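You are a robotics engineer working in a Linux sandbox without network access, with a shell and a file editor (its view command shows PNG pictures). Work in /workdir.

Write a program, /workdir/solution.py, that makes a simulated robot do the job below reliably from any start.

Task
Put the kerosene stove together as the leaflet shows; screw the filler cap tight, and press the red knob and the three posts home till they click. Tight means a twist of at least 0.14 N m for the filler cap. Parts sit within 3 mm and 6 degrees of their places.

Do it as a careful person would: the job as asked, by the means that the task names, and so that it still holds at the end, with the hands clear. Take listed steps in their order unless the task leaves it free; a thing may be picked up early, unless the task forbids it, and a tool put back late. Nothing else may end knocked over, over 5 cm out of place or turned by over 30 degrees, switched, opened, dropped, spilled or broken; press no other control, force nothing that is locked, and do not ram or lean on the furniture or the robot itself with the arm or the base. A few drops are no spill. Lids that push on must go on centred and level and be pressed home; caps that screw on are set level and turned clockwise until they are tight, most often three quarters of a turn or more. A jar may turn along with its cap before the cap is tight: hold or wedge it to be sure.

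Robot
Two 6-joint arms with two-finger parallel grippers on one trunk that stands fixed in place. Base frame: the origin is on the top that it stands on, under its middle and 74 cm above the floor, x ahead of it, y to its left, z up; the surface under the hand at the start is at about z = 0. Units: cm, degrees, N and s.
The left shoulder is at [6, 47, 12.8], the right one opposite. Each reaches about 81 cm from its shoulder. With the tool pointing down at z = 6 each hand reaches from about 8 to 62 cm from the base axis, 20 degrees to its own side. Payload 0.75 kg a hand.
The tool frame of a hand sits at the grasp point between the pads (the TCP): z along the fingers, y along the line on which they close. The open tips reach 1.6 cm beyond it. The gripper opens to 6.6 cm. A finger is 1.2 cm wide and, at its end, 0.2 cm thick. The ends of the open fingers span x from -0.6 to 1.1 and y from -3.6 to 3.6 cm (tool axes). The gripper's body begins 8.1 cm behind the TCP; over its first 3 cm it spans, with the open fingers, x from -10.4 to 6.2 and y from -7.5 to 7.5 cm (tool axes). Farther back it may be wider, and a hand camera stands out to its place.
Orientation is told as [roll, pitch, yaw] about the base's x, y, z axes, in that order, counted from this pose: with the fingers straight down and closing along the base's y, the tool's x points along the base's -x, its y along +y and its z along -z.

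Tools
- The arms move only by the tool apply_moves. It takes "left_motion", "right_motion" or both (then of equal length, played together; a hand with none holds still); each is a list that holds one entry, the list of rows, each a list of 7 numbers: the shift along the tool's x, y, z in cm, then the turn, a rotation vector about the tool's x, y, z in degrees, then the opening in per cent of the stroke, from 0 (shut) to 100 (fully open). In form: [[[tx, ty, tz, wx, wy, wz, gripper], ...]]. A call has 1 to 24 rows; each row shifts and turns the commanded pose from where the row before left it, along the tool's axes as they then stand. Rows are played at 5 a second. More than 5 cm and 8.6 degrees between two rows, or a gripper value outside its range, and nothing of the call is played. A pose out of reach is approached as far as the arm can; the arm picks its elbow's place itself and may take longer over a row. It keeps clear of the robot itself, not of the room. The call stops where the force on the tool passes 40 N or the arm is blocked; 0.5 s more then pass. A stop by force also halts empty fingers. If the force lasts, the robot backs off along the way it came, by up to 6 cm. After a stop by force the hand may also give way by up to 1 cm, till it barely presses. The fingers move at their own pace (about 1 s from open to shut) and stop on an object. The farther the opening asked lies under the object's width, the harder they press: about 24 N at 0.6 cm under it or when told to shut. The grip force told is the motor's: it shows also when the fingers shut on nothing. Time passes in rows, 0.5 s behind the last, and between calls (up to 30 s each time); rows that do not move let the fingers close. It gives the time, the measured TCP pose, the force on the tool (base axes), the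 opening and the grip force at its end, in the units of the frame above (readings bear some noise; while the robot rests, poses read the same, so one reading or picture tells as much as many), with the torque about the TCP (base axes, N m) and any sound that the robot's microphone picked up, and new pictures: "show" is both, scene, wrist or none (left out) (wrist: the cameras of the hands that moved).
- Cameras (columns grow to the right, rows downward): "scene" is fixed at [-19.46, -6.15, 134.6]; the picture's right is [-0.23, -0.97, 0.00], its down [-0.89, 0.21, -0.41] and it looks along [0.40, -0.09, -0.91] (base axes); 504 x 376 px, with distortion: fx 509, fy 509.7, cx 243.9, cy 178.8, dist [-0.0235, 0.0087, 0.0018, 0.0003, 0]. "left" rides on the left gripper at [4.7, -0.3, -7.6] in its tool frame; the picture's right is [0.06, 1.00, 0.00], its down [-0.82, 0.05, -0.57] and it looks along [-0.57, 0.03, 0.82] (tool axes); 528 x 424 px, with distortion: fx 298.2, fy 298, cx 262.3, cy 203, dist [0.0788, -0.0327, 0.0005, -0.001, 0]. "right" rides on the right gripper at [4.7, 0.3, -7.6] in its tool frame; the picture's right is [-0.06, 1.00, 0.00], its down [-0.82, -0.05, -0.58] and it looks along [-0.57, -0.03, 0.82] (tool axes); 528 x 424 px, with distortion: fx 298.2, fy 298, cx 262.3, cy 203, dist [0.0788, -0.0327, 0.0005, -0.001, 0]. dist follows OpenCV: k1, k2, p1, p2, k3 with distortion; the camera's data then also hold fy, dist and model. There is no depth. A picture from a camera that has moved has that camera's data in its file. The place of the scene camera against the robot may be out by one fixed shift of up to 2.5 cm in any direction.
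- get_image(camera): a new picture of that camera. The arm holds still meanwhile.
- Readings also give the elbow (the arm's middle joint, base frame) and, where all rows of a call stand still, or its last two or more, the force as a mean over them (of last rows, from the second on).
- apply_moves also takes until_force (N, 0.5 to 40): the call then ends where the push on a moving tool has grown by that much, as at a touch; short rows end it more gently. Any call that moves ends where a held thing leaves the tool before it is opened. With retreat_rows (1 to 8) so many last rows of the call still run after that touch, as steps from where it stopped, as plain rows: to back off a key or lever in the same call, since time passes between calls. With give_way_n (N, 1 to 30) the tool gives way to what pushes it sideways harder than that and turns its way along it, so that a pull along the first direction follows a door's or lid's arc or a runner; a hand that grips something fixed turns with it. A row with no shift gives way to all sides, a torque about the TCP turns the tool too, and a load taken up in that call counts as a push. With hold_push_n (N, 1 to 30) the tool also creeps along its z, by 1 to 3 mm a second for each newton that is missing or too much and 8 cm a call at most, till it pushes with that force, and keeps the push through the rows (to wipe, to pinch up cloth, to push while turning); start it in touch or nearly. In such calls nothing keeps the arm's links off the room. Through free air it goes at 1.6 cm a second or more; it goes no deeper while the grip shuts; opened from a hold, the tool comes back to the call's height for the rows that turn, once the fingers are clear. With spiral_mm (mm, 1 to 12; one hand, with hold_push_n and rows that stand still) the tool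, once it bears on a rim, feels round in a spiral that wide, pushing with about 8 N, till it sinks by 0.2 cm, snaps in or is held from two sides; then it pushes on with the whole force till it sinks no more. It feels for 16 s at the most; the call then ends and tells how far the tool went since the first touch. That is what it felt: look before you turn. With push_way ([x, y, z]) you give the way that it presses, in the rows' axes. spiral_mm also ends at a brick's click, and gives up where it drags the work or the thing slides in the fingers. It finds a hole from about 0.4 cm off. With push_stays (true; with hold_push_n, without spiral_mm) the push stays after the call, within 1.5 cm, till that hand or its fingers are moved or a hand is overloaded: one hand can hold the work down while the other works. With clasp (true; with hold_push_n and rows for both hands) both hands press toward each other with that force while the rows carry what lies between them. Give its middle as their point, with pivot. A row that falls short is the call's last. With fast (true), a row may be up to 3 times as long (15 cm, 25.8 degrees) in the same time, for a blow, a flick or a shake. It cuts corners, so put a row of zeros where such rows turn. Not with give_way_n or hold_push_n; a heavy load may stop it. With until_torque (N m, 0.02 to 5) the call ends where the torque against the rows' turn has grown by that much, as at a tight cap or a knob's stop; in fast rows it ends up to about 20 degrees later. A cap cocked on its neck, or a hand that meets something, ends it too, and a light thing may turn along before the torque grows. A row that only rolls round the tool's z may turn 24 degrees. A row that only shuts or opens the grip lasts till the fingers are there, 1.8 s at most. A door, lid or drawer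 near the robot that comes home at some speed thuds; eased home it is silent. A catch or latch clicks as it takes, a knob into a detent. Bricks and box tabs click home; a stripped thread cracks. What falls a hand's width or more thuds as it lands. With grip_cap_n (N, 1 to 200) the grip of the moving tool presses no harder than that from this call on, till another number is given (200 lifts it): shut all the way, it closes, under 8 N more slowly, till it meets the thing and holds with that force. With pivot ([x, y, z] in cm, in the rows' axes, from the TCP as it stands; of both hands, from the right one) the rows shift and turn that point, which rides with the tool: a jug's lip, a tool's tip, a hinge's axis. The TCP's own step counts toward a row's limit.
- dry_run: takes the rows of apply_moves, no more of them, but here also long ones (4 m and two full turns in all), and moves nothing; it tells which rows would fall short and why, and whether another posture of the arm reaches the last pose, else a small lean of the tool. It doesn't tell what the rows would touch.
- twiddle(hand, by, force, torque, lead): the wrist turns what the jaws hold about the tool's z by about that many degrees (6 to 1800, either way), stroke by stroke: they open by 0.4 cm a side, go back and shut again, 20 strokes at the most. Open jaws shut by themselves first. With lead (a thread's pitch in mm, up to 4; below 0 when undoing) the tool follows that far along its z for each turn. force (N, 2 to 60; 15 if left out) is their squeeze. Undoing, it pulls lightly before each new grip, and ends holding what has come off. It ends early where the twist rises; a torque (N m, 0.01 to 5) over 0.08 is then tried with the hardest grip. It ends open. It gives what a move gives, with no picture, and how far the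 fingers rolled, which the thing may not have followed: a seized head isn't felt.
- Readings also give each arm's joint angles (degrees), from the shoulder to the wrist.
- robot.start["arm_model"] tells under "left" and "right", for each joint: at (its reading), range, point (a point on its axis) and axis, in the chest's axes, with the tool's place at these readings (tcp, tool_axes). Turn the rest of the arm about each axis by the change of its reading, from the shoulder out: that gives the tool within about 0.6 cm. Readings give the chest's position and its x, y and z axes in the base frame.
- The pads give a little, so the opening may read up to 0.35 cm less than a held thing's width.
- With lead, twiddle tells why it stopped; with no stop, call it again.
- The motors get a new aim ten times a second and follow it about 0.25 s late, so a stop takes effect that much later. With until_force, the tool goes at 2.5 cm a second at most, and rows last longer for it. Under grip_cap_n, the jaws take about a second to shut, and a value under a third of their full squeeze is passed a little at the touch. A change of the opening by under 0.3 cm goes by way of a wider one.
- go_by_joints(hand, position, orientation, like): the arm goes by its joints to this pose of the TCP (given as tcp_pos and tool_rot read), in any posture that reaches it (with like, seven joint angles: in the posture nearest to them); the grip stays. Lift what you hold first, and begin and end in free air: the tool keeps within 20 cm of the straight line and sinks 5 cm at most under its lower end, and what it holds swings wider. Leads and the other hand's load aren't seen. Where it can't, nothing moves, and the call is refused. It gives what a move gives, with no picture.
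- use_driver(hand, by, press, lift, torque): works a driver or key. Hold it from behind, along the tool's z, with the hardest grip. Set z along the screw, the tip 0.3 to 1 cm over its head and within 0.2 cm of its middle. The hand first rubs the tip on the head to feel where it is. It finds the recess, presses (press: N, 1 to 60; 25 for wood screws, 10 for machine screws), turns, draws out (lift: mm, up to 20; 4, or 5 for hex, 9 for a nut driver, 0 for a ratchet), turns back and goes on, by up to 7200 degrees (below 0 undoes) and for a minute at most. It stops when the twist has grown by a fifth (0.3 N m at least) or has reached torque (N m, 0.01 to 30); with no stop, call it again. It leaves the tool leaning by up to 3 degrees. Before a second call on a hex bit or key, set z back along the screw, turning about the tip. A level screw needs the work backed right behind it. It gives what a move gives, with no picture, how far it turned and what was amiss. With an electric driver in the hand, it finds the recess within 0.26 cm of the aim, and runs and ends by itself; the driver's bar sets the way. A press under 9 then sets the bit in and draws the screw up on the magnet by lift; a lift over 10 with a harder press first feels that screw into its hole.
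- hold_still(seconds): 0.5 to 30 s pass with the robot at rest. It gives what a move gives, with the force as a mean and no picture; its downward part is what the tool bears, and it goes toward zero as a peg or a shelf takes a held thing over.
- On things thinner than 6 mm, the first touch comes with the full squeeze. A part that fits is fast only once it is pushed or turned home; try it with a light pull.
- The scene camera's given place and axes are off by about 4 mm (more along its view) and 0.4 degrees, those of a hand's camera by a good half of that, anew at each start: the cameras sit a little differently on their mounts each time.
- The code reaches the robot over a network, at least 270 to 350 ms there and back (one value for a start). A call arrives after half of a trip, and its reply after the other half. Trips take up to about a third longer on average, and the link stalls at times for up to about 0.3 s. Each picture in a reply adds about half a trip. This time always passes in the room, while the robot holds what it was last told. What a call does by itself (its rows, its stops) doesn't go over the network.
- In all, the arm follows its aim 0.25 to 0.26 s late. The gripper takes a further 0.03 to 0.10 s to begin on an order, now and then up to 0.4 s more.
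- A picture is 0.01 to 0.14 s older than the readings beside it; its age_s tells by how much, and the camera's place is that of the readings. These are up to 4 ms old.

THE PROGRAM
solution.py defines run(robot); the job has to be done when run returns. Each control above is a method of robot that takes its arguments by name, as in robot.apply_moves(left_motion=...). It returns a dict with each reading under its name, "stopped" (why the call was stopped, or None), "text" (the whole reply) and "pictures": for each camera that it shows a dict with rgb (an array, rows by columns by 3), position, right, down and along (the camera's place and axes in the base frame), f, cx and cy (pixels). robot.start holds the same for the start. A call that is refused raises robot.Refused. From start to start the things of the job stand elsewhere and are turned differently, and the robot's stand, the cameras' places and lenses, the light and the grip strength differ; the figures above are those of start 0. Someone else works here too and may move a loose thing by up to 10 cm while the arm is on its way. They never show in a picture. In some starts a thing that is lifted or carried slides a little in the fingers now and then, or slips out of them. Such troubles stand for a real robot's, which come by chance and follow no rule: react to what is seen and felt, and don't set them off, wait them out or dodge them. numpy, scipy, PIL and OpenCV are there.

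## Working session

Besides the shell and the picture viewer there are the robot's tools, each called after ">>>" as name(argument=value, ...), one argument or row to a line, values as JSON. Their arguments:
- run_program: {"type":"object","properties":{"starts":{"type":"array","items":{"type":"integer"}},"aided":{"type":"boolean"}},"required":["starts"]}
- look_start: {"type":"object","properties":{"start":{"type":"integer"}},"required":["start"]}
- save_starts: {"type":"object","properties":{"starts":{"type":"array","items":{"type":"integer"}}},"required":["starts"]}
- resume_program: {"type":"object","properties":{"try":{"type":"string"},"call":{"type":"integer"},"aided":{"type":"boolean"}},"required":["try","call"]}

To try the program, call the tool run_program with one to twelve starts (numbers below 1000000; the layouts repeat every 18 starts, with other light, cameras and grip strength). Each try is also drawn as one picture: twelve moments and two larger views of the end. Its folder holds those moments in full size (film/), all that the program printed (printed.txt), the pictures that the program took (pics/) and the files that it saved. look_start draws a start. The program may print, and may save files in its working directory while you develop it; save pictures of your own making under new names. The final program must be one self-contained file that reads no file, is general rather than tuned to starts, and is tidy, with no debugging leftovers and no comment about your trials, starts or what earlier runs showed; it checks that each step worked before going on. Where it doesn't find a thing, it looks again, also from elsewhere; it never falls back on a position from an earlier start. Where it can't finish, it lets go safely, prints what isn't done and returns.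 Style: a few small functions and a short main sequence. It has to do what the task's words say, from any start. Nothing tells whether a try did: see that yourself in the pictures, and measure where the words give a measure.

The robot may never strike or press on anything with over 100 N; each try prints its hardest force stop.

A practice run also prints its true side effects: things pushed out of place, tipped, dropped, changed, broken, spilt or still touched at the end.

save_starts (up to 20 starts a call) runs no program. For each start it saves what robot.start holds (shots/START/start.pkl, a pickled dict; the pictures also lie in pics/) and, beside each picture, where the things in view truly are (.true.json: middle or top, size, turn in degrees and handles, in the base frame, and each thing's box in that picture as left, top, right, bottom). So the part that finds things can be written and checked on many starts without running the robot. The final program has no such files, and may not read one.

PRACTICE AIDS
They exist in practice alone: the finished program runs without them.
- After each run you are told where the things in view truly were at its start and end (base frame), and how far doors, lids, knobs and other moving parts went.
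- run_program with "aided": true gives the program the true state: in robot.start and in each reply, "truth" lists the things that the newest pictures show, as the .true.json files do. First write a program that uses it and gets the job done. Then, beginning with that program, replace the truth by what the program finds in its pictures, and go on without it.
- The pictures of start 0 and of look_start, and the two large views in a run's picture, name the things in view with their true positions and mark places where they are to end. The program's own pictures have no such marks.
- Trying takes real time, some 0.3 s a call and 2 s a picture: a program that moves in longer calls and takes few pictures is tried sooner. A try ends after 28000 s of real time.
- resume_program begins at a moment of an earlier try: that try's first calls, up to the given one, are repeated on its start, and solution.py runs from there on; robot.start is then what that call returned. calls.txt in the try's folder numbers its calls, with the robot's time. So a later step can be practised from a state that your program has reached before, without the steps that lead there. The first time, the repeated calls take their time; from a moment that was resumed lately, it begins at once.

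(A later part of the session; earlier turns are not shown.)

```bash
cd /workdir && wc -l src/*.py && cat src/a_geometry.py src/b_shapes.py
```

```text
   72 src/a_geometry.py
  133 src/b_shapes.py
  146 src/c_pictures.py
  173 src/d_arm.py
   74 src/e_parts.py
  114 src/f_plan.py
  160 src/g_find.py
  140 src/h_handle.py
  223 src/i_fit.py
   60 src/z_notes.py
 1295 total
"""Puts the kerosene stove together as its leaflet shows.

Parts are found and measured by fitting their edges in the pictures. The arm first calibrates itself on the tank.
Lengths are in cm and angles in degrees; a pose is a 4 x 4 matrix in the base frame.
"""
from contextlib import suppress
from dataclasses import dataclass, field
from functools import cached_property, reduce
from itertools import accumulate, product

import cv2
import numpy as np
from numpy.linalg import inv, norm
from scipy.optimize import least_squares
from scipy.spatial.transform import Rotation


class Trouble(Exception):
    """A step did not work."""


class OutOfReach(Trouble):
    """The arm cannot take a pose."""


# ---------------------------------------------------------------- poses

DOWN = np.diag([-1.0, 1.0, -1.0, 1.0])


def pose(x=0.0, y=0.0, z=0.0, rx=0.0, ry=0.0, rz=0.0):
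    """A shift and a rotation vector as a matrix."""
    T = np.eye(4)
    T[:3, :3], T[:3, 3] = cv2.Rodrigues(np.radians([rx, ry, rz], dtype=float))[0], (x, y, z)
    return T


def between(A, B):
    """The shift and the rotation vector that lead from A to B, in A's axes."""
    D = inv(A) @ B
    return np.r_[D[:3, 3], Rotation.from_matrix(D[:3, :3]).as_rotvec(degrees=True)]


def apply(T, points):
    return np.asarray(points) @ T[:3, :3].T + T[:3, 3]


def raised(T, height):
    return pose(z=height) @ T


def heading(T):
    return np.degrees(np.arctan2(T[1, 0], T[0, 0]))


def tilt(T):
    return np.degrees(np.arccos(np.clip(T[2, 2], -1, 1)))


def upright(T, z=0.0):
    return pose(T[0, 3], T[1, 3], z, rz=heading(T))


def polar(radius, angle):
    return radius * np.cos(np.radians(angle)), radius * np.sin(np.radians(angle))


def grid(radius, pitch):
    line = np.arange(-round(radius / pitch), round(radius / pitch) + 1) * pitch
    return np.array([(x, y, 0) for x in line for y in line])


# ---------------------------------------------------------------- shapes

@dataclass
class Shape:
    """The edges of a thing, and the surfaces that can hide them, in its own upright frame."""
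    rings: list = field(default_factory=list)   # x, y, z, radius
    walls: list = field(default_factory=list)   # x, y, bottom, radius, height
    discs: list = field(default_factory=list)   # x, y, z, inner radius, outer radius
    lines: list = field(default_factory=list)   # two end points

    def __add__(self, other):
        return Shape(*(a + b for a, b in zip(vars(self).values(), vars(other).values())))

    def at(self, T):
        def moved(items):
            return [(*apply(T, item[:3]), *item[3:]) for item in items]
        return Shape(moved(self.rings), moved(self.walls), moved(self.discs), [apply(T, ends) for ends in self.lines])

    def edges(self, eye, pitch):
        """Points on the edges and outlines, with the direction of each."""
        points, ways, lines = [], [], list(self.lines)
        for x, y, z, r in self.rings:
            a = np.linspace(0, 2 * np.pi, int(np.clip(2 * np.pi * r / pitch, 14, 110)), endpoint=False)
            points.append(np.c_[x + r * np.cos(a), y + r * np.sin(a), z + 0 * a])
            ways.append(np.c_[-np.sin(a), np.cos(a), 0 * a])
        for x, y, z, r, height in self.walls:
            toward = np.arctan2(eye[1] - y, eye[0] - x)
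            aside = np.arccos(r / max(np.hypot(eye[0] - x, eye[1] - y), r))
            for a in (toward - aside, toward + aside):
                lines.append([(x + r * np.cos(a), y + r * np.sin(a), top) for top in (z, z + height)])
        for a, b in np.array(lines, float):
            n = int(np.clip(norm(b - a) / pitch, 2, 40))
            points.append(a + np.outer((np.arange(n) + 0.5) / n, b - a))
            ways.append(np.tile((b - a) / norm(b - a), (n, 1)))
        return np.vstack(points), np.vstack(ways)

    def hides(self, points, eye):
        ray = eye - points
        length, flat = norm(ray, axis=1), (ray[:, :2] ** 2).sum(1) + 1e-9
        hidden = np.zeros(len(points), bool)
        for x, y, z, r, height in self.walls:
            offset = points[:, :2] - (x, y)
            along = (offset * ray[:, :2]).sum(1)
            square = along ** 2 - flat * ((offset ** 2).sum(1) - (r - 0.02) ** 2)
            for side in (-1, 1):
                t = (side * np.sqrt(np.maximum(square, 0)) - along) / flat
                level = points[:, 2] + t * ray[:, 2] - z
                hidden |= (square > 0) & (t * length > 0.08) & (t < 1) & (level > -0.01) & (level < height)
        for x, y, z, inner, outer in self.discs:
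            t = (z - points[:, 2]) / (ray[:, 2] + 1e-9)
            r = norm(points[:, :2] + t[:, None] * ray[:, :2] - (x, y), axis=1)
            hidden |= (t * length > 0.05) & (t < 1) & (r > inner) & (r < outer)
        return hidden

    def size(self):
        """The radius and the height of an upright cylinder round it."""
        return max(np.hypot(x, y) + r for x, y, _, r in self.rings), max(ring[2] for ring in self.rings)

    def surface(self):
        """Points over the outside, to keep clear of."""
        points = [np.linspace(a, b, 8) for a, b in self.lines]
        for x, y, z, r, height in self.walls:
            angles = np.linspace(0, 360, int(4 + 4 * r), endpoint=False)
            for level in np.arange(z + height, z - 0.01, -2.0):
                points.append(np.c_[np.transpose(polar(r, angles)) + (x, y), level + 0 * angles])
        return np.vstack(points)


def rod(r, bottom, top):
    return Shape([(0, 0, bottom, r), (0, 0, top, r)], [(0, 0, bottom, r, top - bottom)], [(0, 0, top, 0, r - 0.03)])


def pipe(r, bore, bottom, top):
    shape = rod(r, bottom, top) + Shape([(0, 0, top, bore)] if r - bore > 0.15 else [])
    shape.discs = [(0, 0, top, bore + 0.03, r - 0.03)]
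    return shape


def socket(r, top):
    return pipe(r, 0.63, 5, top - 0.01) + Shape(discs=[(0, 0, top - 0.2, 0, r)])


def copies(shape, places):
    return sum((shape.at(place) for place in places), Shape())


def around(radius, angles, z=0.0):
    return [pose(*polar(radius, angle), z, rz=angle) for angle in angles]


WICK_ANGLES, POST_ANGLES, NECK_ANGLE, SPINDLE_ANGLE = range(30, 360, 60), (60, 180, 300), 120, 240
TANK = (Shape([(0, 0, 4.95, 9.62), (0, 0, 0.5, 9.85)], [(0, 0, 0, 9.62, 4.95)], [(0, 0, 4.9, 0, 9.6)])
        + rod(1.41, 5, 8.53)
        + copies(socket(0.95, 6.8), around(3.4, WICK_ANGLES))
        + copies(socket(0.98, 6.2), around(8.1, POST_ANGLES))
        + copies(rod(1.24, 5, 5.15) + rod(0.99, 5.15, 6.25), around(7.9, [NECK_ANGLE]))
        + copies(rod(0.8, 5, 5.38) + rod(0.28, 5.38, 6.36), around(7.9, [SPINDLE_ANGLE])))
TUBE = rod(0.58, 0, 4.2) + rod(0.5, 4.2, 5.0)
POST = rod(0.6, 0, 12.15) + rod(0.37, 12.15, 13.2)
PLATE = (pipe(6.45, 6.15, 0, 0.7) + rod(1.89, 0.25, 2.0)
         + Shape([(0, 0, 0.6, 4.7), (0, 0, 0.6, 5.0)], discs=[(0, 0, 0.25, 0, 6.45)])
         + copies(Shape([(0, 0, 0.25, 0.73)]), around(3.4, WICK_ANGLES)))
FIN = Shape(lines=[[(4.2, y, 2.35), (9.3, y, 2.35)] for y in (-0.19, 0.19)])
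RING = (pipe(9.5, 6.52, 0, 0.3) + Shape([(0, 0, 0, 6.52)]) + copies(FIN, around(0, (0, 120, 240)))
        + copies(Shape([(0, 0, 0.3, 0.46)]), around(8.1, POST_ANGLES)))
TUBE_HOLES = [pose(x, y, 0.5) for x, y in ((-4.5, -7.5), (-4.5, -2.5), (0, -2.5), (-4.5, 2.5), (0, 2.5), (-4.5, 7.5))]
POST_HOLES = [pose(5, y, 0.5) for y in (-6, 0, 6)]
CORNERS = [(-6.5, -9.5, 2.15), (7, -9.5, 2.15), (7, 9.5, 2.15), (-6.5, 9.5, 2.15)]
RACK = (Shape(lines=[[CORNERS[i - 1], CORNERS[i]] for i in range(4)])
        + copies(Shape([(0, 0, 1.65, 0.71)], discs=[(0, 0, 1.64, 0, 3)]), TUBE_HOLES + POST_HOLES))


def finger_edges(width):
    corners = [(1.4, 2.61, -2.25), (0.89, 0, 1.58), (-0.16, 0, 1.58), (-1.95, 0.5, -3.25)]
    return Shape(lines=[[(x, side * (y + width / 2), z) for x, y, z in corners[i:i + 2]]
                        for side in (-1, 1) for i in range(3)])


def finger_gap(points, width):
    """About how far points in the tool frame are from the fingers."""
    x, y, back = points[..., 0], abs(points[..., 1]) - width / 2, 1.58 - points[..., 2]
    near = np.interp(back, (0, 3.8, 5.6, 6.5), (0.9, 1.4, 2.2, 2.95))
    return np.max([-back, back - 10, x - near, np.maximum(-0.16 - 0.37 * back, -3) - x,
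                   0.1 * back - y, 0.83 * (y - np.minimum(0.1 + 0.68 * back, 4.2))], axis=0)


def body_gap(points, width):
    """About how far points in the tool frame are from the gripper's body and camera."""
    boxes = (((1.35, 0, -12), (4.85, max(5.5, 4.2 + width / 2), 3.9)), ((-7, 0, -11), (3.4, 3.5, 2.9)),
             ((4.7, 0, -9), (1.7, 2.2, 1.8)))
    return np.min([(abs(points - middle) - half).max(-1) for middle, half in boxes], axis=0)
```

```bash
cd /workdir && cat src/c_pictures.py src/d_arm.py
```

```text
# ---------------------------------------------------------------- pictures

LYING = (0.5, 0.5, 0.06, 0.15, 0.15, 3.0)   # how far the pose of a thing on the table may differ from a guess


class View:
    """A picture, with the camera's pose and with the pixels that the fingers leave free."""

    def __init__(self, picture):
        self.rgb = picture["rgb"]
        self.focal, self.centre = np.array([picture["f"], picture["fy"]]), np.array([picture["cx"], picture["cy"]])
        self.distortion = np.array(picture["dist"], float)
        self.pose = pose(*picture["position"])
        self.pose[:3, :3] = Rotation.from_matrix(np.transpose([picture[k] for k in ("right", "down", "along")])).as_matrix()
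        soft = cv2.GaussianBlur(np.log(self.rgb.astype(np.float32) + 25), (0, 0), 0.9)
        self.slopes = [cv2.Sobel(soft, -1, dx, 1 - dx, scale=1 / 8) for dx in (1, 0)]
        self.free = np.ones(self.rgb.shape[:2], bool)

    def rays(self, pixels):
        lens = np.array([[self.focal[0], 0, self.centre[0]], [0, self.focal[1], self.centre[1]], [0, 0, 1]])
        flat = cv2.undistortPoints(np.reshape(pixels, (-1, 1, 2)).astype(float), lens, self.distortion)[:, 0]
        return np.c_[flat, np.ones(len(flat))] @ self.pose[:3, :3].T

    def mask(self, hides):
        """Leaves out the pixels whose rays, from the camera on, a function calls hidden."""
        height, breadth = self.free.shape
        hidden = hides(self.pose[:3, 3], self.rays(np.mgrid[1.5:breadth:4, 1.5:height:4].T))
        hidden = cv2.dilate(hidden.reshape(height // 4, -1).astype(np.uint8), np.ones((3, 3), np.uint8))
        self.free &= cv2.resize(hidden, (breadth, height), interpolation=cv2.INTER_NEAREST) == 0

    def mask_fingers(self, tool, width):
        def hides(eye, rays):
            eye, rays = apply(inv(tool), eye), rays @ tool[:3, :3]
            return np.any([finger_gap(eye + rays * (z - eye[2]) / rays[:, 2:], width) < 0.05 for z in np.arange(1.57, -6.8, -0.3)], 0)
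        self.mask(hides)

    def mask_shape(self, shape, T):
        self.mask(lambda eye, rays: shape.hides(apply(inv(T), eye + 40 * rays), apply(inv(T), eye)))

    def pixels(self, points):
        local = apply(inv(self.pose), points)
        x, y = (np.clip(local[..., i] / np.maximum(local[..., 2], 0.5), -1.3, 1.3) for i in (0, 1))
        k1, k2, p1, p2, k3 = self.distortion
        r2 = x * x + y * y
        k = 1 + r2 * (k1 + r2 * (k2 + r2 * k3))
        bent = [x * k + 2 * p1 * x * y + p2 * (r2 + 2 * x * x), y * k + p1 * (r2 + 2 * y * y) + 2 * p2 * x * y]
        return np.stack(bent, -1) * self.focal + self.centre

    def lookup(self, pixels):
        """Row and column of each pixel, and whether the picture shows it."""
        height, breadth = self.free.shape
        u, v = (np.clip(np.rint(pixels[..., i]).astype(int), 2, n - 3) for i, n in enumerate((breadth, height)))
        return v, u, (u > 2) & (v > 2) & (u < breadth - 3) & (v < height - 3) & self.free[v, u]

    def outline(self, shape, T, others=(), pitch=0.25):
        """The edge points of a shape that nothing hides, and the normal of each in the picture."""
        points, ways = shape.edges(apply(inv(T), self.pose[:3, 3]), pitch)
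        points, ways = apply(T, points), ways @ T[:3, :3].T
        for cover, place in ((shape, T), *others):
            shown = ~cover.hides(apply(inv(place), points), apply(inv(place), self.pose[:3, 3]))
            points, ways = points[shown], ways[shown]
        along = self.pixels(points + 0.01 * ways) - self.pixels(points)
        return points, along[:, ::-1] * (1, -1) / (norm(along, axis=1, keepdims=True) + 1e-9)

    def nearest_edges(self, pixels, normals, reach):
        """How far along each normal the nearest clear edge lies, and how clear it is."""
        steps = np.arange(-np.ceil(2.5 * reach) - 1, np.ceil(2.5 * reach) + 1.1, 0.5)
        spots = (pixels[:, None] + steps[:, None] * normals[:, None]).astype(np.float32)
        slopes = [cv2.remap(slope, spots, None, cv2.INTER_LINEAR) for slope in self.slopes]
        strength = edge_strength(*slopes, normals[:, :1, None], normals[:, 1:, None])
        before, here, after = strength[:, :-2], strength[:, 1:-1], strength[:, 2:]
        clear = (here > before) * (here >= after) * here / (here + 0.04)
        best = np.arange(len(pixels)), np.argmax(clear * np.exp(-0.5 * (steps[1:-1] / reach) ** 2), axis=1)
        fine = 0.25 * (before - after)[best] / np.minimum((before - 2 * here + after)[best], -1e-9)
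        return steps[best[1] + 1] + np.clip(fine, -0.25, 0.25), clear[best]

    @cached_property
    def edge_maps(self):
        """For twelve directions: how much stronger the edges near each pixel are along it than across it."""
        maps = [edge_strength(*self.slopes, *np.float32(polar(1, a))) for a in range(0, 180, 15)]
        wide = np.array([cv2.GaussianBlur(cv2.dilate(m / (m + 0.04), np.ones((5, 5))), (0, 0), 1.2) for m in maps])
        return wide - np.roll(wide, 6, axis=0)

    def votes(self, shape, T, shifts, others=(), pitch=0.5):
        """For each shift of a shape: the edge strength under its outline, and the share of it that is in sight."""
        points, normals = self.outline(shape, T, others, pitch)
        direction = np.rint(np.arctan2(normals[:, 1], normals[:, 0]) * 12 / np.pi).astype(int) % 12
        v, u, shown = self.lookup(self.pixels(points + shifts[:, None]))
        return np.array([(self.edge_maps[direction, v, u] * shown).sum(1), shown.sum(1)]) / (len(points) + 1)

    def share(self, points):
        return self.lookup(self.pixels(points))[2].mean()


def edge_strength(dx, dy, nx, ny):
    return np.sqrt(np.maximum(((dx * nx + dy * ny) ** 2 - 2 * (dx * ny - dy * nx) ** 2).sum(-1), 0))


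@dataclass
class Fit:
    pose: np.ndarray
    score: float            # the share of the visible outline that lies on clear edges
    points: int
    weight: np.ndarray      # the inverse covariance of the pose


def fit(views, shape, guess, spread, others=(), start=None, pivot=np.eye(4), reaches=(4, 3, 2, 1.5, 1, 1)):
    """Slides a shape onto the edges in the views. Spread says how far it may shift and turn in the pivot's frame."""
    T, prior = guess if start is None else start, np.diag(1 / np.square(spread))
    for reach in reaches:
        slopes, offsets, clear = np.zeros((0, 6)), np.zeros(0), np.zeros(0)
        frame = T @ pivot
        for view in views:
            points, normals = view.outline(shape, T, others)
            shown = view.lookup(view.pixels(points))[2]
            if shown.any():
                points, normals, pixels = points[shown], normals[shown], view.pixels(points[shown])
                nudged = [view.pixels(apply(frame @ pose(*e) @ inv(frame), points)) for e in 0.01 * np.eye(6)]
                slopes = np.r_[slopes, 100 * ((nudged - pixels) * normals).sum(-1).T]
                offsets, clear = np.c_[np.array([offsets, clear]), view.nearest_edges(pixels, normals, reach)]
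        step = np.zeros(6)
        for _ in range(3):
            trust = clear / (1 + ((offsets - slopes @ step) / (0.6 * reach)) ** 2) ** 2 / 4
            weight = slopes.T @ (slopes * trust[:, None])
            step = np.linalg.solve(weight + prior, slopes.T @ (trust * offsets) - prior @ between(guess @ pivot, frame))
        T = frame @ pose(*step) @ inv(pivot)
    return Fit(T, (clear * np.exp(-0.5 * offsets ** 2)).sum() / (len(clear) + 3), len(clear), weight)


def support(views, shape, T, shifts, others=(), pitch=0.5):
    """How well the views bear out each shift of a shape. What only one of them shows counts for less."""
    strength, share = sum((view.votes(shape, T, shifts, others, pitch) for view in views), np.zeros((2, len(shifts))))
    return strength / (share + min(0.25 * len(views), 1) + 1e-9)


def search(views, shape, guess, radius, turns=(0,), others=(), spread=LYING):
    """The best fit of a shape among level shifts and turns of a guess."""
    pitch = max(0.012 * min(norm(view.pose[:3, 3] - guess[:3, 3]) for view in views), radius / 25)
    shifts, starts = grid(radius, pitch), []
    for angle in turns:
        scores = support(views, shape, guess @ pose(rz=angle), shifts, others, 0.5 + radius / 10)
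        starts.append((scores.max(), pose(*shifts[np.argmax(scores)]) @ guess @ pose(rz=angle)))
    starts.sort(key=lambda start: -start[0])
    return max((fit(views, shape, T, spread, others) for _, T in starts[:3]), key=lambda found: found.score)


# ---------------------------------------------------------------- arms

JOINTS = [0, 1, 3, 4, 5, 6]
FRICTION = np.array([0.27, 0.45, 0.52, 0.18, 0.2, 0.25])   # how far each joint trails its command
YIELD = 0.115                                              # how far a joint gives to 1 N at a lever of 1 cm a degree
STROKE = 6.59


class Arm:
    """One arm: its joints, where its tool and camera truly are, and moves that allow for sag and friction."""

    def __init__(self, robot, side):
        self.robot, self.side = robot, side
        model, chest = robot.start["arm_model"][side], np.array(robot.start["chest position"])
        self.zero, self.limits, points, axes = (np.array(model[k], float)[JOINTS] for k in ("at", "range", "point", "axis"))
        self.points, self.axes = points + chest, axes / norm(axes, axis=1, keepdims=True)
        self.twists = np.array([np.r_[np.c_[np.cross(np.eye(3), a), np.cross(p, a)], np.zeros((1, 4))]
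                                for p, a in zip(self.points, self.axes)])
        self.home = pose(*(model["tcp"] + chest))
        self.home[:3, :3] = Rotation.from_matrix(np.transpose(model["tool_axes"])).as_matrix()
        self.errors = np.zeros(12)      # of the joints' zeros, then of the hand's mount
        self.sag = np.array([0, 0.7, 0.55, 0, 0.05, 0])
        self.opening, self.heard = STROKE, ""
        self.load, self.held = None, None   # the part in the fingers, and its pose in the tool frame
        self.read(robot.start)
        view = View(robot.start["pictures"][side])
        self.camera_mount, self.tool_mount = inv(self.reading) @ view.pose, np.eye(4)
        self.find_fingers(view)
        self.command, self.adrift, self.calibrated = self.reading, True, False

    def links(self, q):
        angles = np.radians(q - self.zero)[:, None, None]
        turns = np.eye(4) + np.sin(angles) * self.twists + (1 - np.cos(angles)) * self.twists @ self.twists
        return list(accumulate(turns, np.matmul))

    def forward(self, q):
        return self.links(q)[-1] @ self.home

    def slopes(self, q):
        """How the tool shifts and turns with each joint."""
        links = self.links(q)
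        axes = np.array([link[:3, :3] @ axis for link, axis in zip(links, self.axes)])
        levers = (links[-1] @ self.home)[:3, 3] - [apply(link, point) for link, point in zip(links, self.points)]
        return np.c_[np.radians(np.cross(axes, levers)), axes].T

    def inverse(self, T, q):
        for _ in range(25):
            now, slopes = self.forward(q), self.slopes(q)
            miss = np.r_[T[:3, 3] - now[:3, 3], now[:3, :3] @ between(now, T)[3:]]
            if abs(miss).max() < 1e-3:
                return q
            step = np.linalg.solve(slopes.T @ slopes + 1e-5 * np.eye(6), slopes.T @ miss)
            q = q + step * min(1, 40 / abs(step).max())
        raise OutOfReach("a pose is out of reach")

    def hand(self, q, errors=None):
        errors = self.errors if errors is None else errors
        return self.forward(q + errors[:6]) @ pose(*errors[6:])

    def tool(self, q=None):
        return self.hand(self.q if q is None else q) @ self.tool_mount

    def solve(self, tool, near=None):
        """The joint readings at which the fingers truly are at this pose."""
        T = tool @ inv(pose(*self.errors[6:]) @ self.tool_mount)
        if near is None:
            x, y, _ = apply(T, (0, 0, -20)) - self.points[1]
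            q = self.inverse(T, np.array([self.axes[0, 2] * np.degrees(np.arctan2(y, x)), 10, 80, 0, 80, 0]))
            q[5] = (q[5] + 180) % 360 - 180
        else:
            q = self.inverse(T, near + self.errors[:6])
        q = q - self.errors[:6]
        if (q < self.limits[:, 0] + 2).any() or (q > self.limits[:, 1] - 2).any():
            raise OutOfReach("a pose is beyond a joint's range")
        return q

    def read(self, reply):
        self.reply, self.width = reply, reply[self.side + "_width"]
        self.reading = pose(*reply[self.side + "_tcp_pos"]) @ DOWN
        self.reading[:3, :3] = Rotation.from_euler("xyz", reply[self.side + "_tool_rot"], degrees=True).as_matrix() @ DOWN[:3, :3]
        self.q = self.inverse(self.reading, np.array(reply[self.side + "_joint angles"], float)[JOINTS])

    def find_fingers(self, view):
        """Measures where the fingers are against the camera."""
        guess = view.pose @ inv(self.camera_mount)
        fits = [fit([view], finger_edges(self.width), guess, [0.3] * 6, start=guess @ pose(*shift), reaches=(6, 4, 3, 2, 1, 1))
                for shift in grid(0.3, 0.3)]
        self.tool_mount = inv(guess) @ max(fits, key=lambda found: found.score).pose

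    def look(self):
        self.play([], show="wrist")
        view = View(self.reply["pictures"][self.side])
        view.q, view.pose = self.q, self.hand(self.q) @ self.camera_mount
        view.mask_fingers(self.tool(), self.width)
        return view

    def settle(self):
        """Sets the command anew, in free air, after the robot has changed it by itself."""
        self.command, self.adrift = self.forward(self.q - self.sag), False
        angles = Rotation.from_matrix((self.command @ DOWN)[:3, :3]).as_euler("xyz", degrees=True)
        self.read(self.robot.go_by_joints(hand=self.side, position=self.command[:3, 3].tolist(), orientation=angles.tolist()))

    def allows(self, path):
        """Whether the robot can follow a path without meeting itself."""
        poses = [self.command] + [self.forward(q - self.sag) for q in path[::-(len(path) // 24 + 1)][::-1]]
        rows = [[*between(a, b).tolist(), 100] for a, b in zip(poses, poses[1:])]
        return "short" not in self.robot.dry_run(**{self.side + "_motion": [rows]})["text"]

    def send(self, rows, **options):
        """Plays rows at the present opening. Returns whether they ran to their end."""
        for first in range(0, len(rows), 24):
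            batch = np.round(rows[first:first + 24], 5).tolist()
            motion = {self.side + "_motion": [[[*row, 100 * self.opening / STROKE] for row in batch]]}
            self.read(self.robot.apply_moves(**motion, **options))
            self.heard += str(self.reply.get("heard", ""))
            whole = not self.reply["stopped"] and "short by" not in self.reply["text"]
            self.command = reduce(np.matmul, [pose(*row) for row in batch], self.command) if whole else self.reading
            self.adrift |= not whole
            if self.load and not self.holds(self.load):
                part, self.load = self.load, None
                part.pose, part.lost = None, True
                raise Trouble(f"the {part.name} has left the fingers")
            if not whole:
                return False
        return True

    def play(self, path, opening=None, rest=1, push=0.0, **options):
        """Leads the joints through a list of angles, a row for each, bearing down with so many newtons."""
        self.opening = self.opening if opening is None else min(opening, STROKE)
        command, rows = self.command, []
        for before, q in zip([self.q, *path], path):
            lead = FRICTION * np.clip((q - before) * len(path) / 0.12, -1, 1) - push * YIELD * self.slopes(q)[2]
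            aim = self.forward(q - self.sag + lead)
            for left in range(int(max(norm(between(command, aim).reshape(2, 3), axis=1) / (4.9, 8.5))), -1, -1):
                rows.append(between(command, aim) / (left + 1))
                command = command @ pose(*rows[-1])
        if not self.send(rows + [np.zeros(6)] * rest, **options):
            raise Trouble("the arm was stopped")
        note_play(self, rows, path)

    def straight(self, goal, pace=2.0, q=None):
        """The joint angles along the straight way to a pose, so many cm apart."""
        path = [self.q if q is None else q]
        start = self.tool(path[0])
        way = between(start, goal)
        rows = int(max(norm(way[:3]) / pace, norm(way[3:]) / 6)) + 1
        for row in range(1, rows + 1):
            path.append(self.solve(start @ pose(*way * row / rows), path[-1]))
        return path[1:]

    def line(self, goal, pace=2.0, **options):
        self.play(self.straight(goal, pace), **options)

    def press(self, force):
        """Shifts the command till the motors bear straight down with so many newtons."""
        excess = np.subtract(self.reply[self.side + "_force"], (0, 0, force))
        aim = self.forward(self.inverse(self.command, self.q) + YIELD * excess @ self.slopes(self.q)[:3])
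        self.send([between(self.command, aim), *np.zeros((2, 6))])
        note("press", force, self.reply[self.side + "_force"], self.tool()[:3, 3])

    def grip(self, opening):
        self.play([self.q], opening, rest=4)

    def holds(self, part):
        return max(part.width - 0.5, 0.07) < self.width < part.width + 0.5

    def load_pose(self):
        return self.tool() @ self.held

    def learn_sag(self, goal):
        self.sag = self.sag + 0.35 * np.clip(self.q - goal, -1.5, 1.5)
```

```bash
cd /workdir && cat src/e_parts.py src/f_plan.py
```

```text
# ---------------------------------------------------------------- parts

@dataclass(eq=False)
class Part:
    name: str
    shape: Shape
    seat: np.ndarray = None     # its place, in the tank's frame
    depth: float = 0.0          # from the first touch down to the seat
    width: float = 0.0          # between the fingers
    level: float = 0.0          # of the pads' middle, above the part's foot
    offset: float = 0.0         # of the grip from the part's axis
    phase: float = 0.0          # the turn from the part's y axis to the line on which the fingers close
    symmetry: int = 0           # the least turn that leaves it the same; 0 where it is round
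    clicks: bool = False
    hole: np.ndarray = None     # its place in the rack
    pose: np.ndarray = None     # where it was last seen
    lost: bool = True           # whether it has to be looked for
    placed: bool = False        # whether it stands on the stove
    turned: float = 0.0         # how far it has been screwed on


def all_parts():
    """The parts in the leaflet's order."""
    return [Part("knob", rod(1.3, 0, 2.0), *around(7.9, [SPINDLE_ANGLE], 5.35), 1.05, 2.6, 1.25, clicks=True),
            Part("cap", rod(1.4, 0, 1.8), *around(7.9, [NECK_ANGLE], 5.8), 0.45, 2.8, 1.25),
            *(Part("tube", TUBE, seat, 1.8, 1.2, 3.7, hole=hole)
              for seat, hole in zip(around(3.4, WICK_ANGLES, 5.0), TUBE_HOLES)),
            Part("plate", PLATE, pose(z=8.6), 1.5, 4.1, 1.5, phase=30, symmetry=60),
            Part("shield", pipe(6.0, 5.9, 0, 6), pose(z=8.88), 0.45, 0.2, 5.3, offset=5.93),
            Part("wide sleeve", pipe(4.6, 4.32, 0, 7.2), pose(z=8.88), 0.35, 0.3, 6.5, offset=4.46),
            Part("narrow sleeve", pipe(2.4, 2.12, 0, 7.2), pose(z=8.88), 1.75, 4.8, 6.8),
            Part("spreader", rod(2.8, 0.6, 0.9) + rod(0.79, 0.9, 2.4), pose(z=15.45), 0.65, 1.6, 2.05),
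            *(Part("post", POST, seat, 1.2, 1.2, 11.1, clicks=True, hole=hole)
              for seat, hole in zip(around(8.1, POST_ANGLES, 5.0), POST_HOLES)),
            Part("ring", RING, pose(z=17.15), 1.15, 5.2, 1.5, offset=6.75, phase=-90, symmetry=120)]


class Job:
    """What is known of the table, and the arms that work on it."""

    def __init__(self, robot):
        self.right, self.left = Arm(robot, "right"), Arm(robot, "left")
        self.tank, self.rack, self.parts = Part("tank", TANK, symmetry=360), Part("rack", RACK), all_parts()
        self.fence, self.far, self.side = np.zeros((0, 3)), 0, 0

    def stove(self, without=None):
        return sum((part.shape.at(part.seat) for part in self.parts if part.placed and part is not without), TANK)

    def full_rack(self, without=None):
        return sum((part.shape.at(part.hole) for part in self.parts if part.hole is not None and part is not without), RACK)

    def shapes(self, without=None):
        """The shape of each thing that stands on the table by itself."""
        loose = [part for part in self.parts
                 if part.hole is None and not part.placed and part not in (without, self.right.load, self.left.load)]
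        return {self.tank: self.stove(without), self.rack: self.full_rack(without), **{part: part.shape for part in loose}}

    def things(self, without=None):
        """Shape and pose of all whose place is known."""
        return [(shape, thing.pose) for thing, shape in self.shapes(without).items() if not thing.lost]

    def obstacles(self, without=None):
        body = copies(rod(9, 0, 16), [pose(*arm.points[0, :2]) for arm in (self.right, self.left)]) + rod(5, 0, 40)
        seen = [apply(thing.pose, shape.surface()) for thing, shape in self.shapes(without).items() if thing.pose is not None]
        return np.vstack([self.fence, body.surface(), *seen])

    def fence_in(self):
        """Keeps the hands over the ground that the parts take up: walls and the leaflet stand beyond it."""
        points = np.vstack([apply(T, shape.surface()) for shape, T in self.things()])
        self.far, self.side = max(self.far, points[:, 0].max() + 3), min(self.side, points[:, 1].min() - 2)
        self.fence = np.array([(self.far + 0.2 * z, y, z) for y in range(-75, 40, 4) for z in range(2, 28, 4)]
                              + [(x, self.side, z) for x in range(0, 65, 4) for z in range(2, 45, 4)])


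# ---------------------------------------------------------------- planning

PAD = pose(0.2, 0, 0.8)     # the middle of the pads, in the tool frame
PARKED = np.array([0, -3, 83, 0, 100, 0])


def clearance(arm, q, width, obstacles):
    """How far the arm and its load are from the obstacles."""
    tool, links = arm.tool(q), arm.links(q)
    local = apply(inv(tool), obstacles)
    local = local[norm(local, axis=1) < 26]
    gaps = [body_gap(local, width), 2.5 * finger_gap(local, width)]
    elbow, wrist = apply(links[2], arm.points[2]), apply(links[4], arm.points[4])
    for a, b in (((arm.points[1] + elbow) / 2, elbow), (elbow, wrist), (wrist, apply(tool, (0, 0, -13)))):
        along = np.clip((obstacles - a) @ (b - a) / norm(b - a) ** 2, 0, 1)
        gaps.append(norm(obstacles - a - np.outer(along, b - a), axis=1) - 3.5)
    return min(np.min(gap, initial=9) for gap in gaps)


def load_clearance(arm, q, obstacles):
    if not arm.load:
        return 9
    radius, top = arm.load.shape.size()
    local = apply(inv(arm.tool(q) @ arm.held), obstacles)
    return np.maximum(norm(local[:, :2], axis=1) - radius, abs(local[:, 2] - top / 2) - top / 2).min()


def strain(arm, tool, width, obstacles, headroom=4):
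    """How awkward it is to work at a pose and above it: near things, stretched, folded or twisted."""
    try:
        q = arm.solve(tool)
        elbow = min(q[2], arm.solve(raised(tool, headroom), q)[2])
    except OutOfReach:
        return np.inf
    gap = clearance(arm, q, width, obstacles)
    bends = np.maximum([(60 - elbow) / 20, (q[2] - 145) / 10, (35 - q[4]) / 15, (abs(q[5]) - 130) / 25], 0)
    return np.inf if gap < 0 or elbow < 24 else 12 * np.exp(-gap / 0.9) + bends @ bends + abs(q[5]) / 200


def gape(part):
    return min(part.width + 1.8, STROKE)


def grips(part):
    """Poses of the tool in the part's frame, with what each one's lean costs."""
    for lean, flip in product(range(-16, 41, 8), (0, 180) if part.offset else (0,)):
        at = pose(rz=part.phase) @ pose(0, part.offset, part.level, rz=flip)
        yield at @ pose(ry=-lean) @ DOWN @ inv(PAD), ((lean - 8) / (20 if lean > 0 else 12)) ** 2


def headroom(job, part):
    """The height over its seat at which a part is brought in."""
    return max(job.stove().size()[1] + 1.5 - part.seat[2, 3], part.depth + 3)


def turns(job, arm, part, place, grip, width):
    """The poses of a part that look the same at a place, each with its cost, those first that are easy to reach and see."""
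    obstacles, stove, options = job.obstacles(part), job.stove().at(job.tank.pose), []
    on_stove = norm((job.tank.pose - place)[:2, 3]) < 9
    for angle in range(0, 360, part.symmetry or 15):
        T = place @ pose(rz=angle)
        tool, inward = T @ grip, (job.tank.pose - T)[:2, 3]
        hidden = part.width < 3 and stove.hides(apply(T, [(0, 0, part.depth + 0.2)]), apply(tool, arm.camera_mount[:3, 3]))[0]
        behind = max(inward @ tool[:2, 0], 0) * on_stove
        options.append((strain(arm, tool, width, obstacles, headroom(job, part) if on_stove else 4) + 3 * hidden + 0.15 * behind, T))
    return sorted(options, key=lambda option: option[0])


def grip_options(job, arm, part, goal):
    """The ways to take a part from where it is to a goal, the easiest first: cost, grip and the part's pose."""
    options = []
    for grip, cost in grips(part):
        takes = turns(job, arm, part, part.pose, grip, gape(part))[:4]
        if takes[0][0] < np.inf:
            put = turns(job, arm, part, goal, grip, part.width + 0.7)[0][0]
            options += [(cost + take + put, grip, start) for take, start in takes if take + put < np.inf]
    return sorted(options, key=lambda option: option[0])


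def routes(job, arm, goal):
    """Clear ways to a goal of the joints, the best first. The shoulder lifts the arm over what stands between."""
    obstacles, options = job.obstacles(), []
    way = np.linspace(0, 1, 201)[:, None]
    hump = np.clip(np.minimum(way, 1 - way) / 0.25, 0, 1)
    progress = (1 - np.cos(np.pi * np.clip(1.25 * way - 0.125, 0, 1))) / 2
    for lift in range(0, 43, 6):
        path = arm.q + (goal - arm.q) * progress - hump * (0, lift, 0, 0, 0, 0)
        rows = np.r_[0, np.cumsum(norm(np.diff(path, axis=0) / (4.5, 4.5, 6, 8, 7, 8), axis=1))]
        even = np.linspace(0, rows[-1], int(rows[-1]) + 3)[1:]
        path = np.transpose([np.interp(even, rows, angles) for angles in path.T])
        gaps = np.array([min(clearance(arm, q, arm.opening, obstacles), load_clearance(arm, q, obstacles)) for q in path])
        if gaps.min() > min(gaps[0] - 0.01, gaps[-1] - 0.01, 0.3):
            low = sum(max(20 - arm.tool(q)[2, 3], 0) for q in path) * (not arm.load)
            options.append((np.exp(-gaps).sum() + lift / 30 + low / 30, list(path)))
    return [path for _, path in sorted(options, key=lambda option: option[0])]


def travel(job, arm, goal, beyond=()):
    """Goes to a goal of the joints, if the robot can get there and go on through the angles beyond."""
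    if arm.adrift:
        arm.settle()
    for path in routes(job, arm, goal)[:3] if clearance(arm, goal, arm.opening, job.obstacles()) > 0 else ():
        if arm.allows(path + list(beyond)):
            arm.play(path)
            arm.learn_sag(goal)
            return True
    return False


def go(job, arm, goal):
    if not travel(job, arm, goal):
        raise Trouble("there is no clear way")
```

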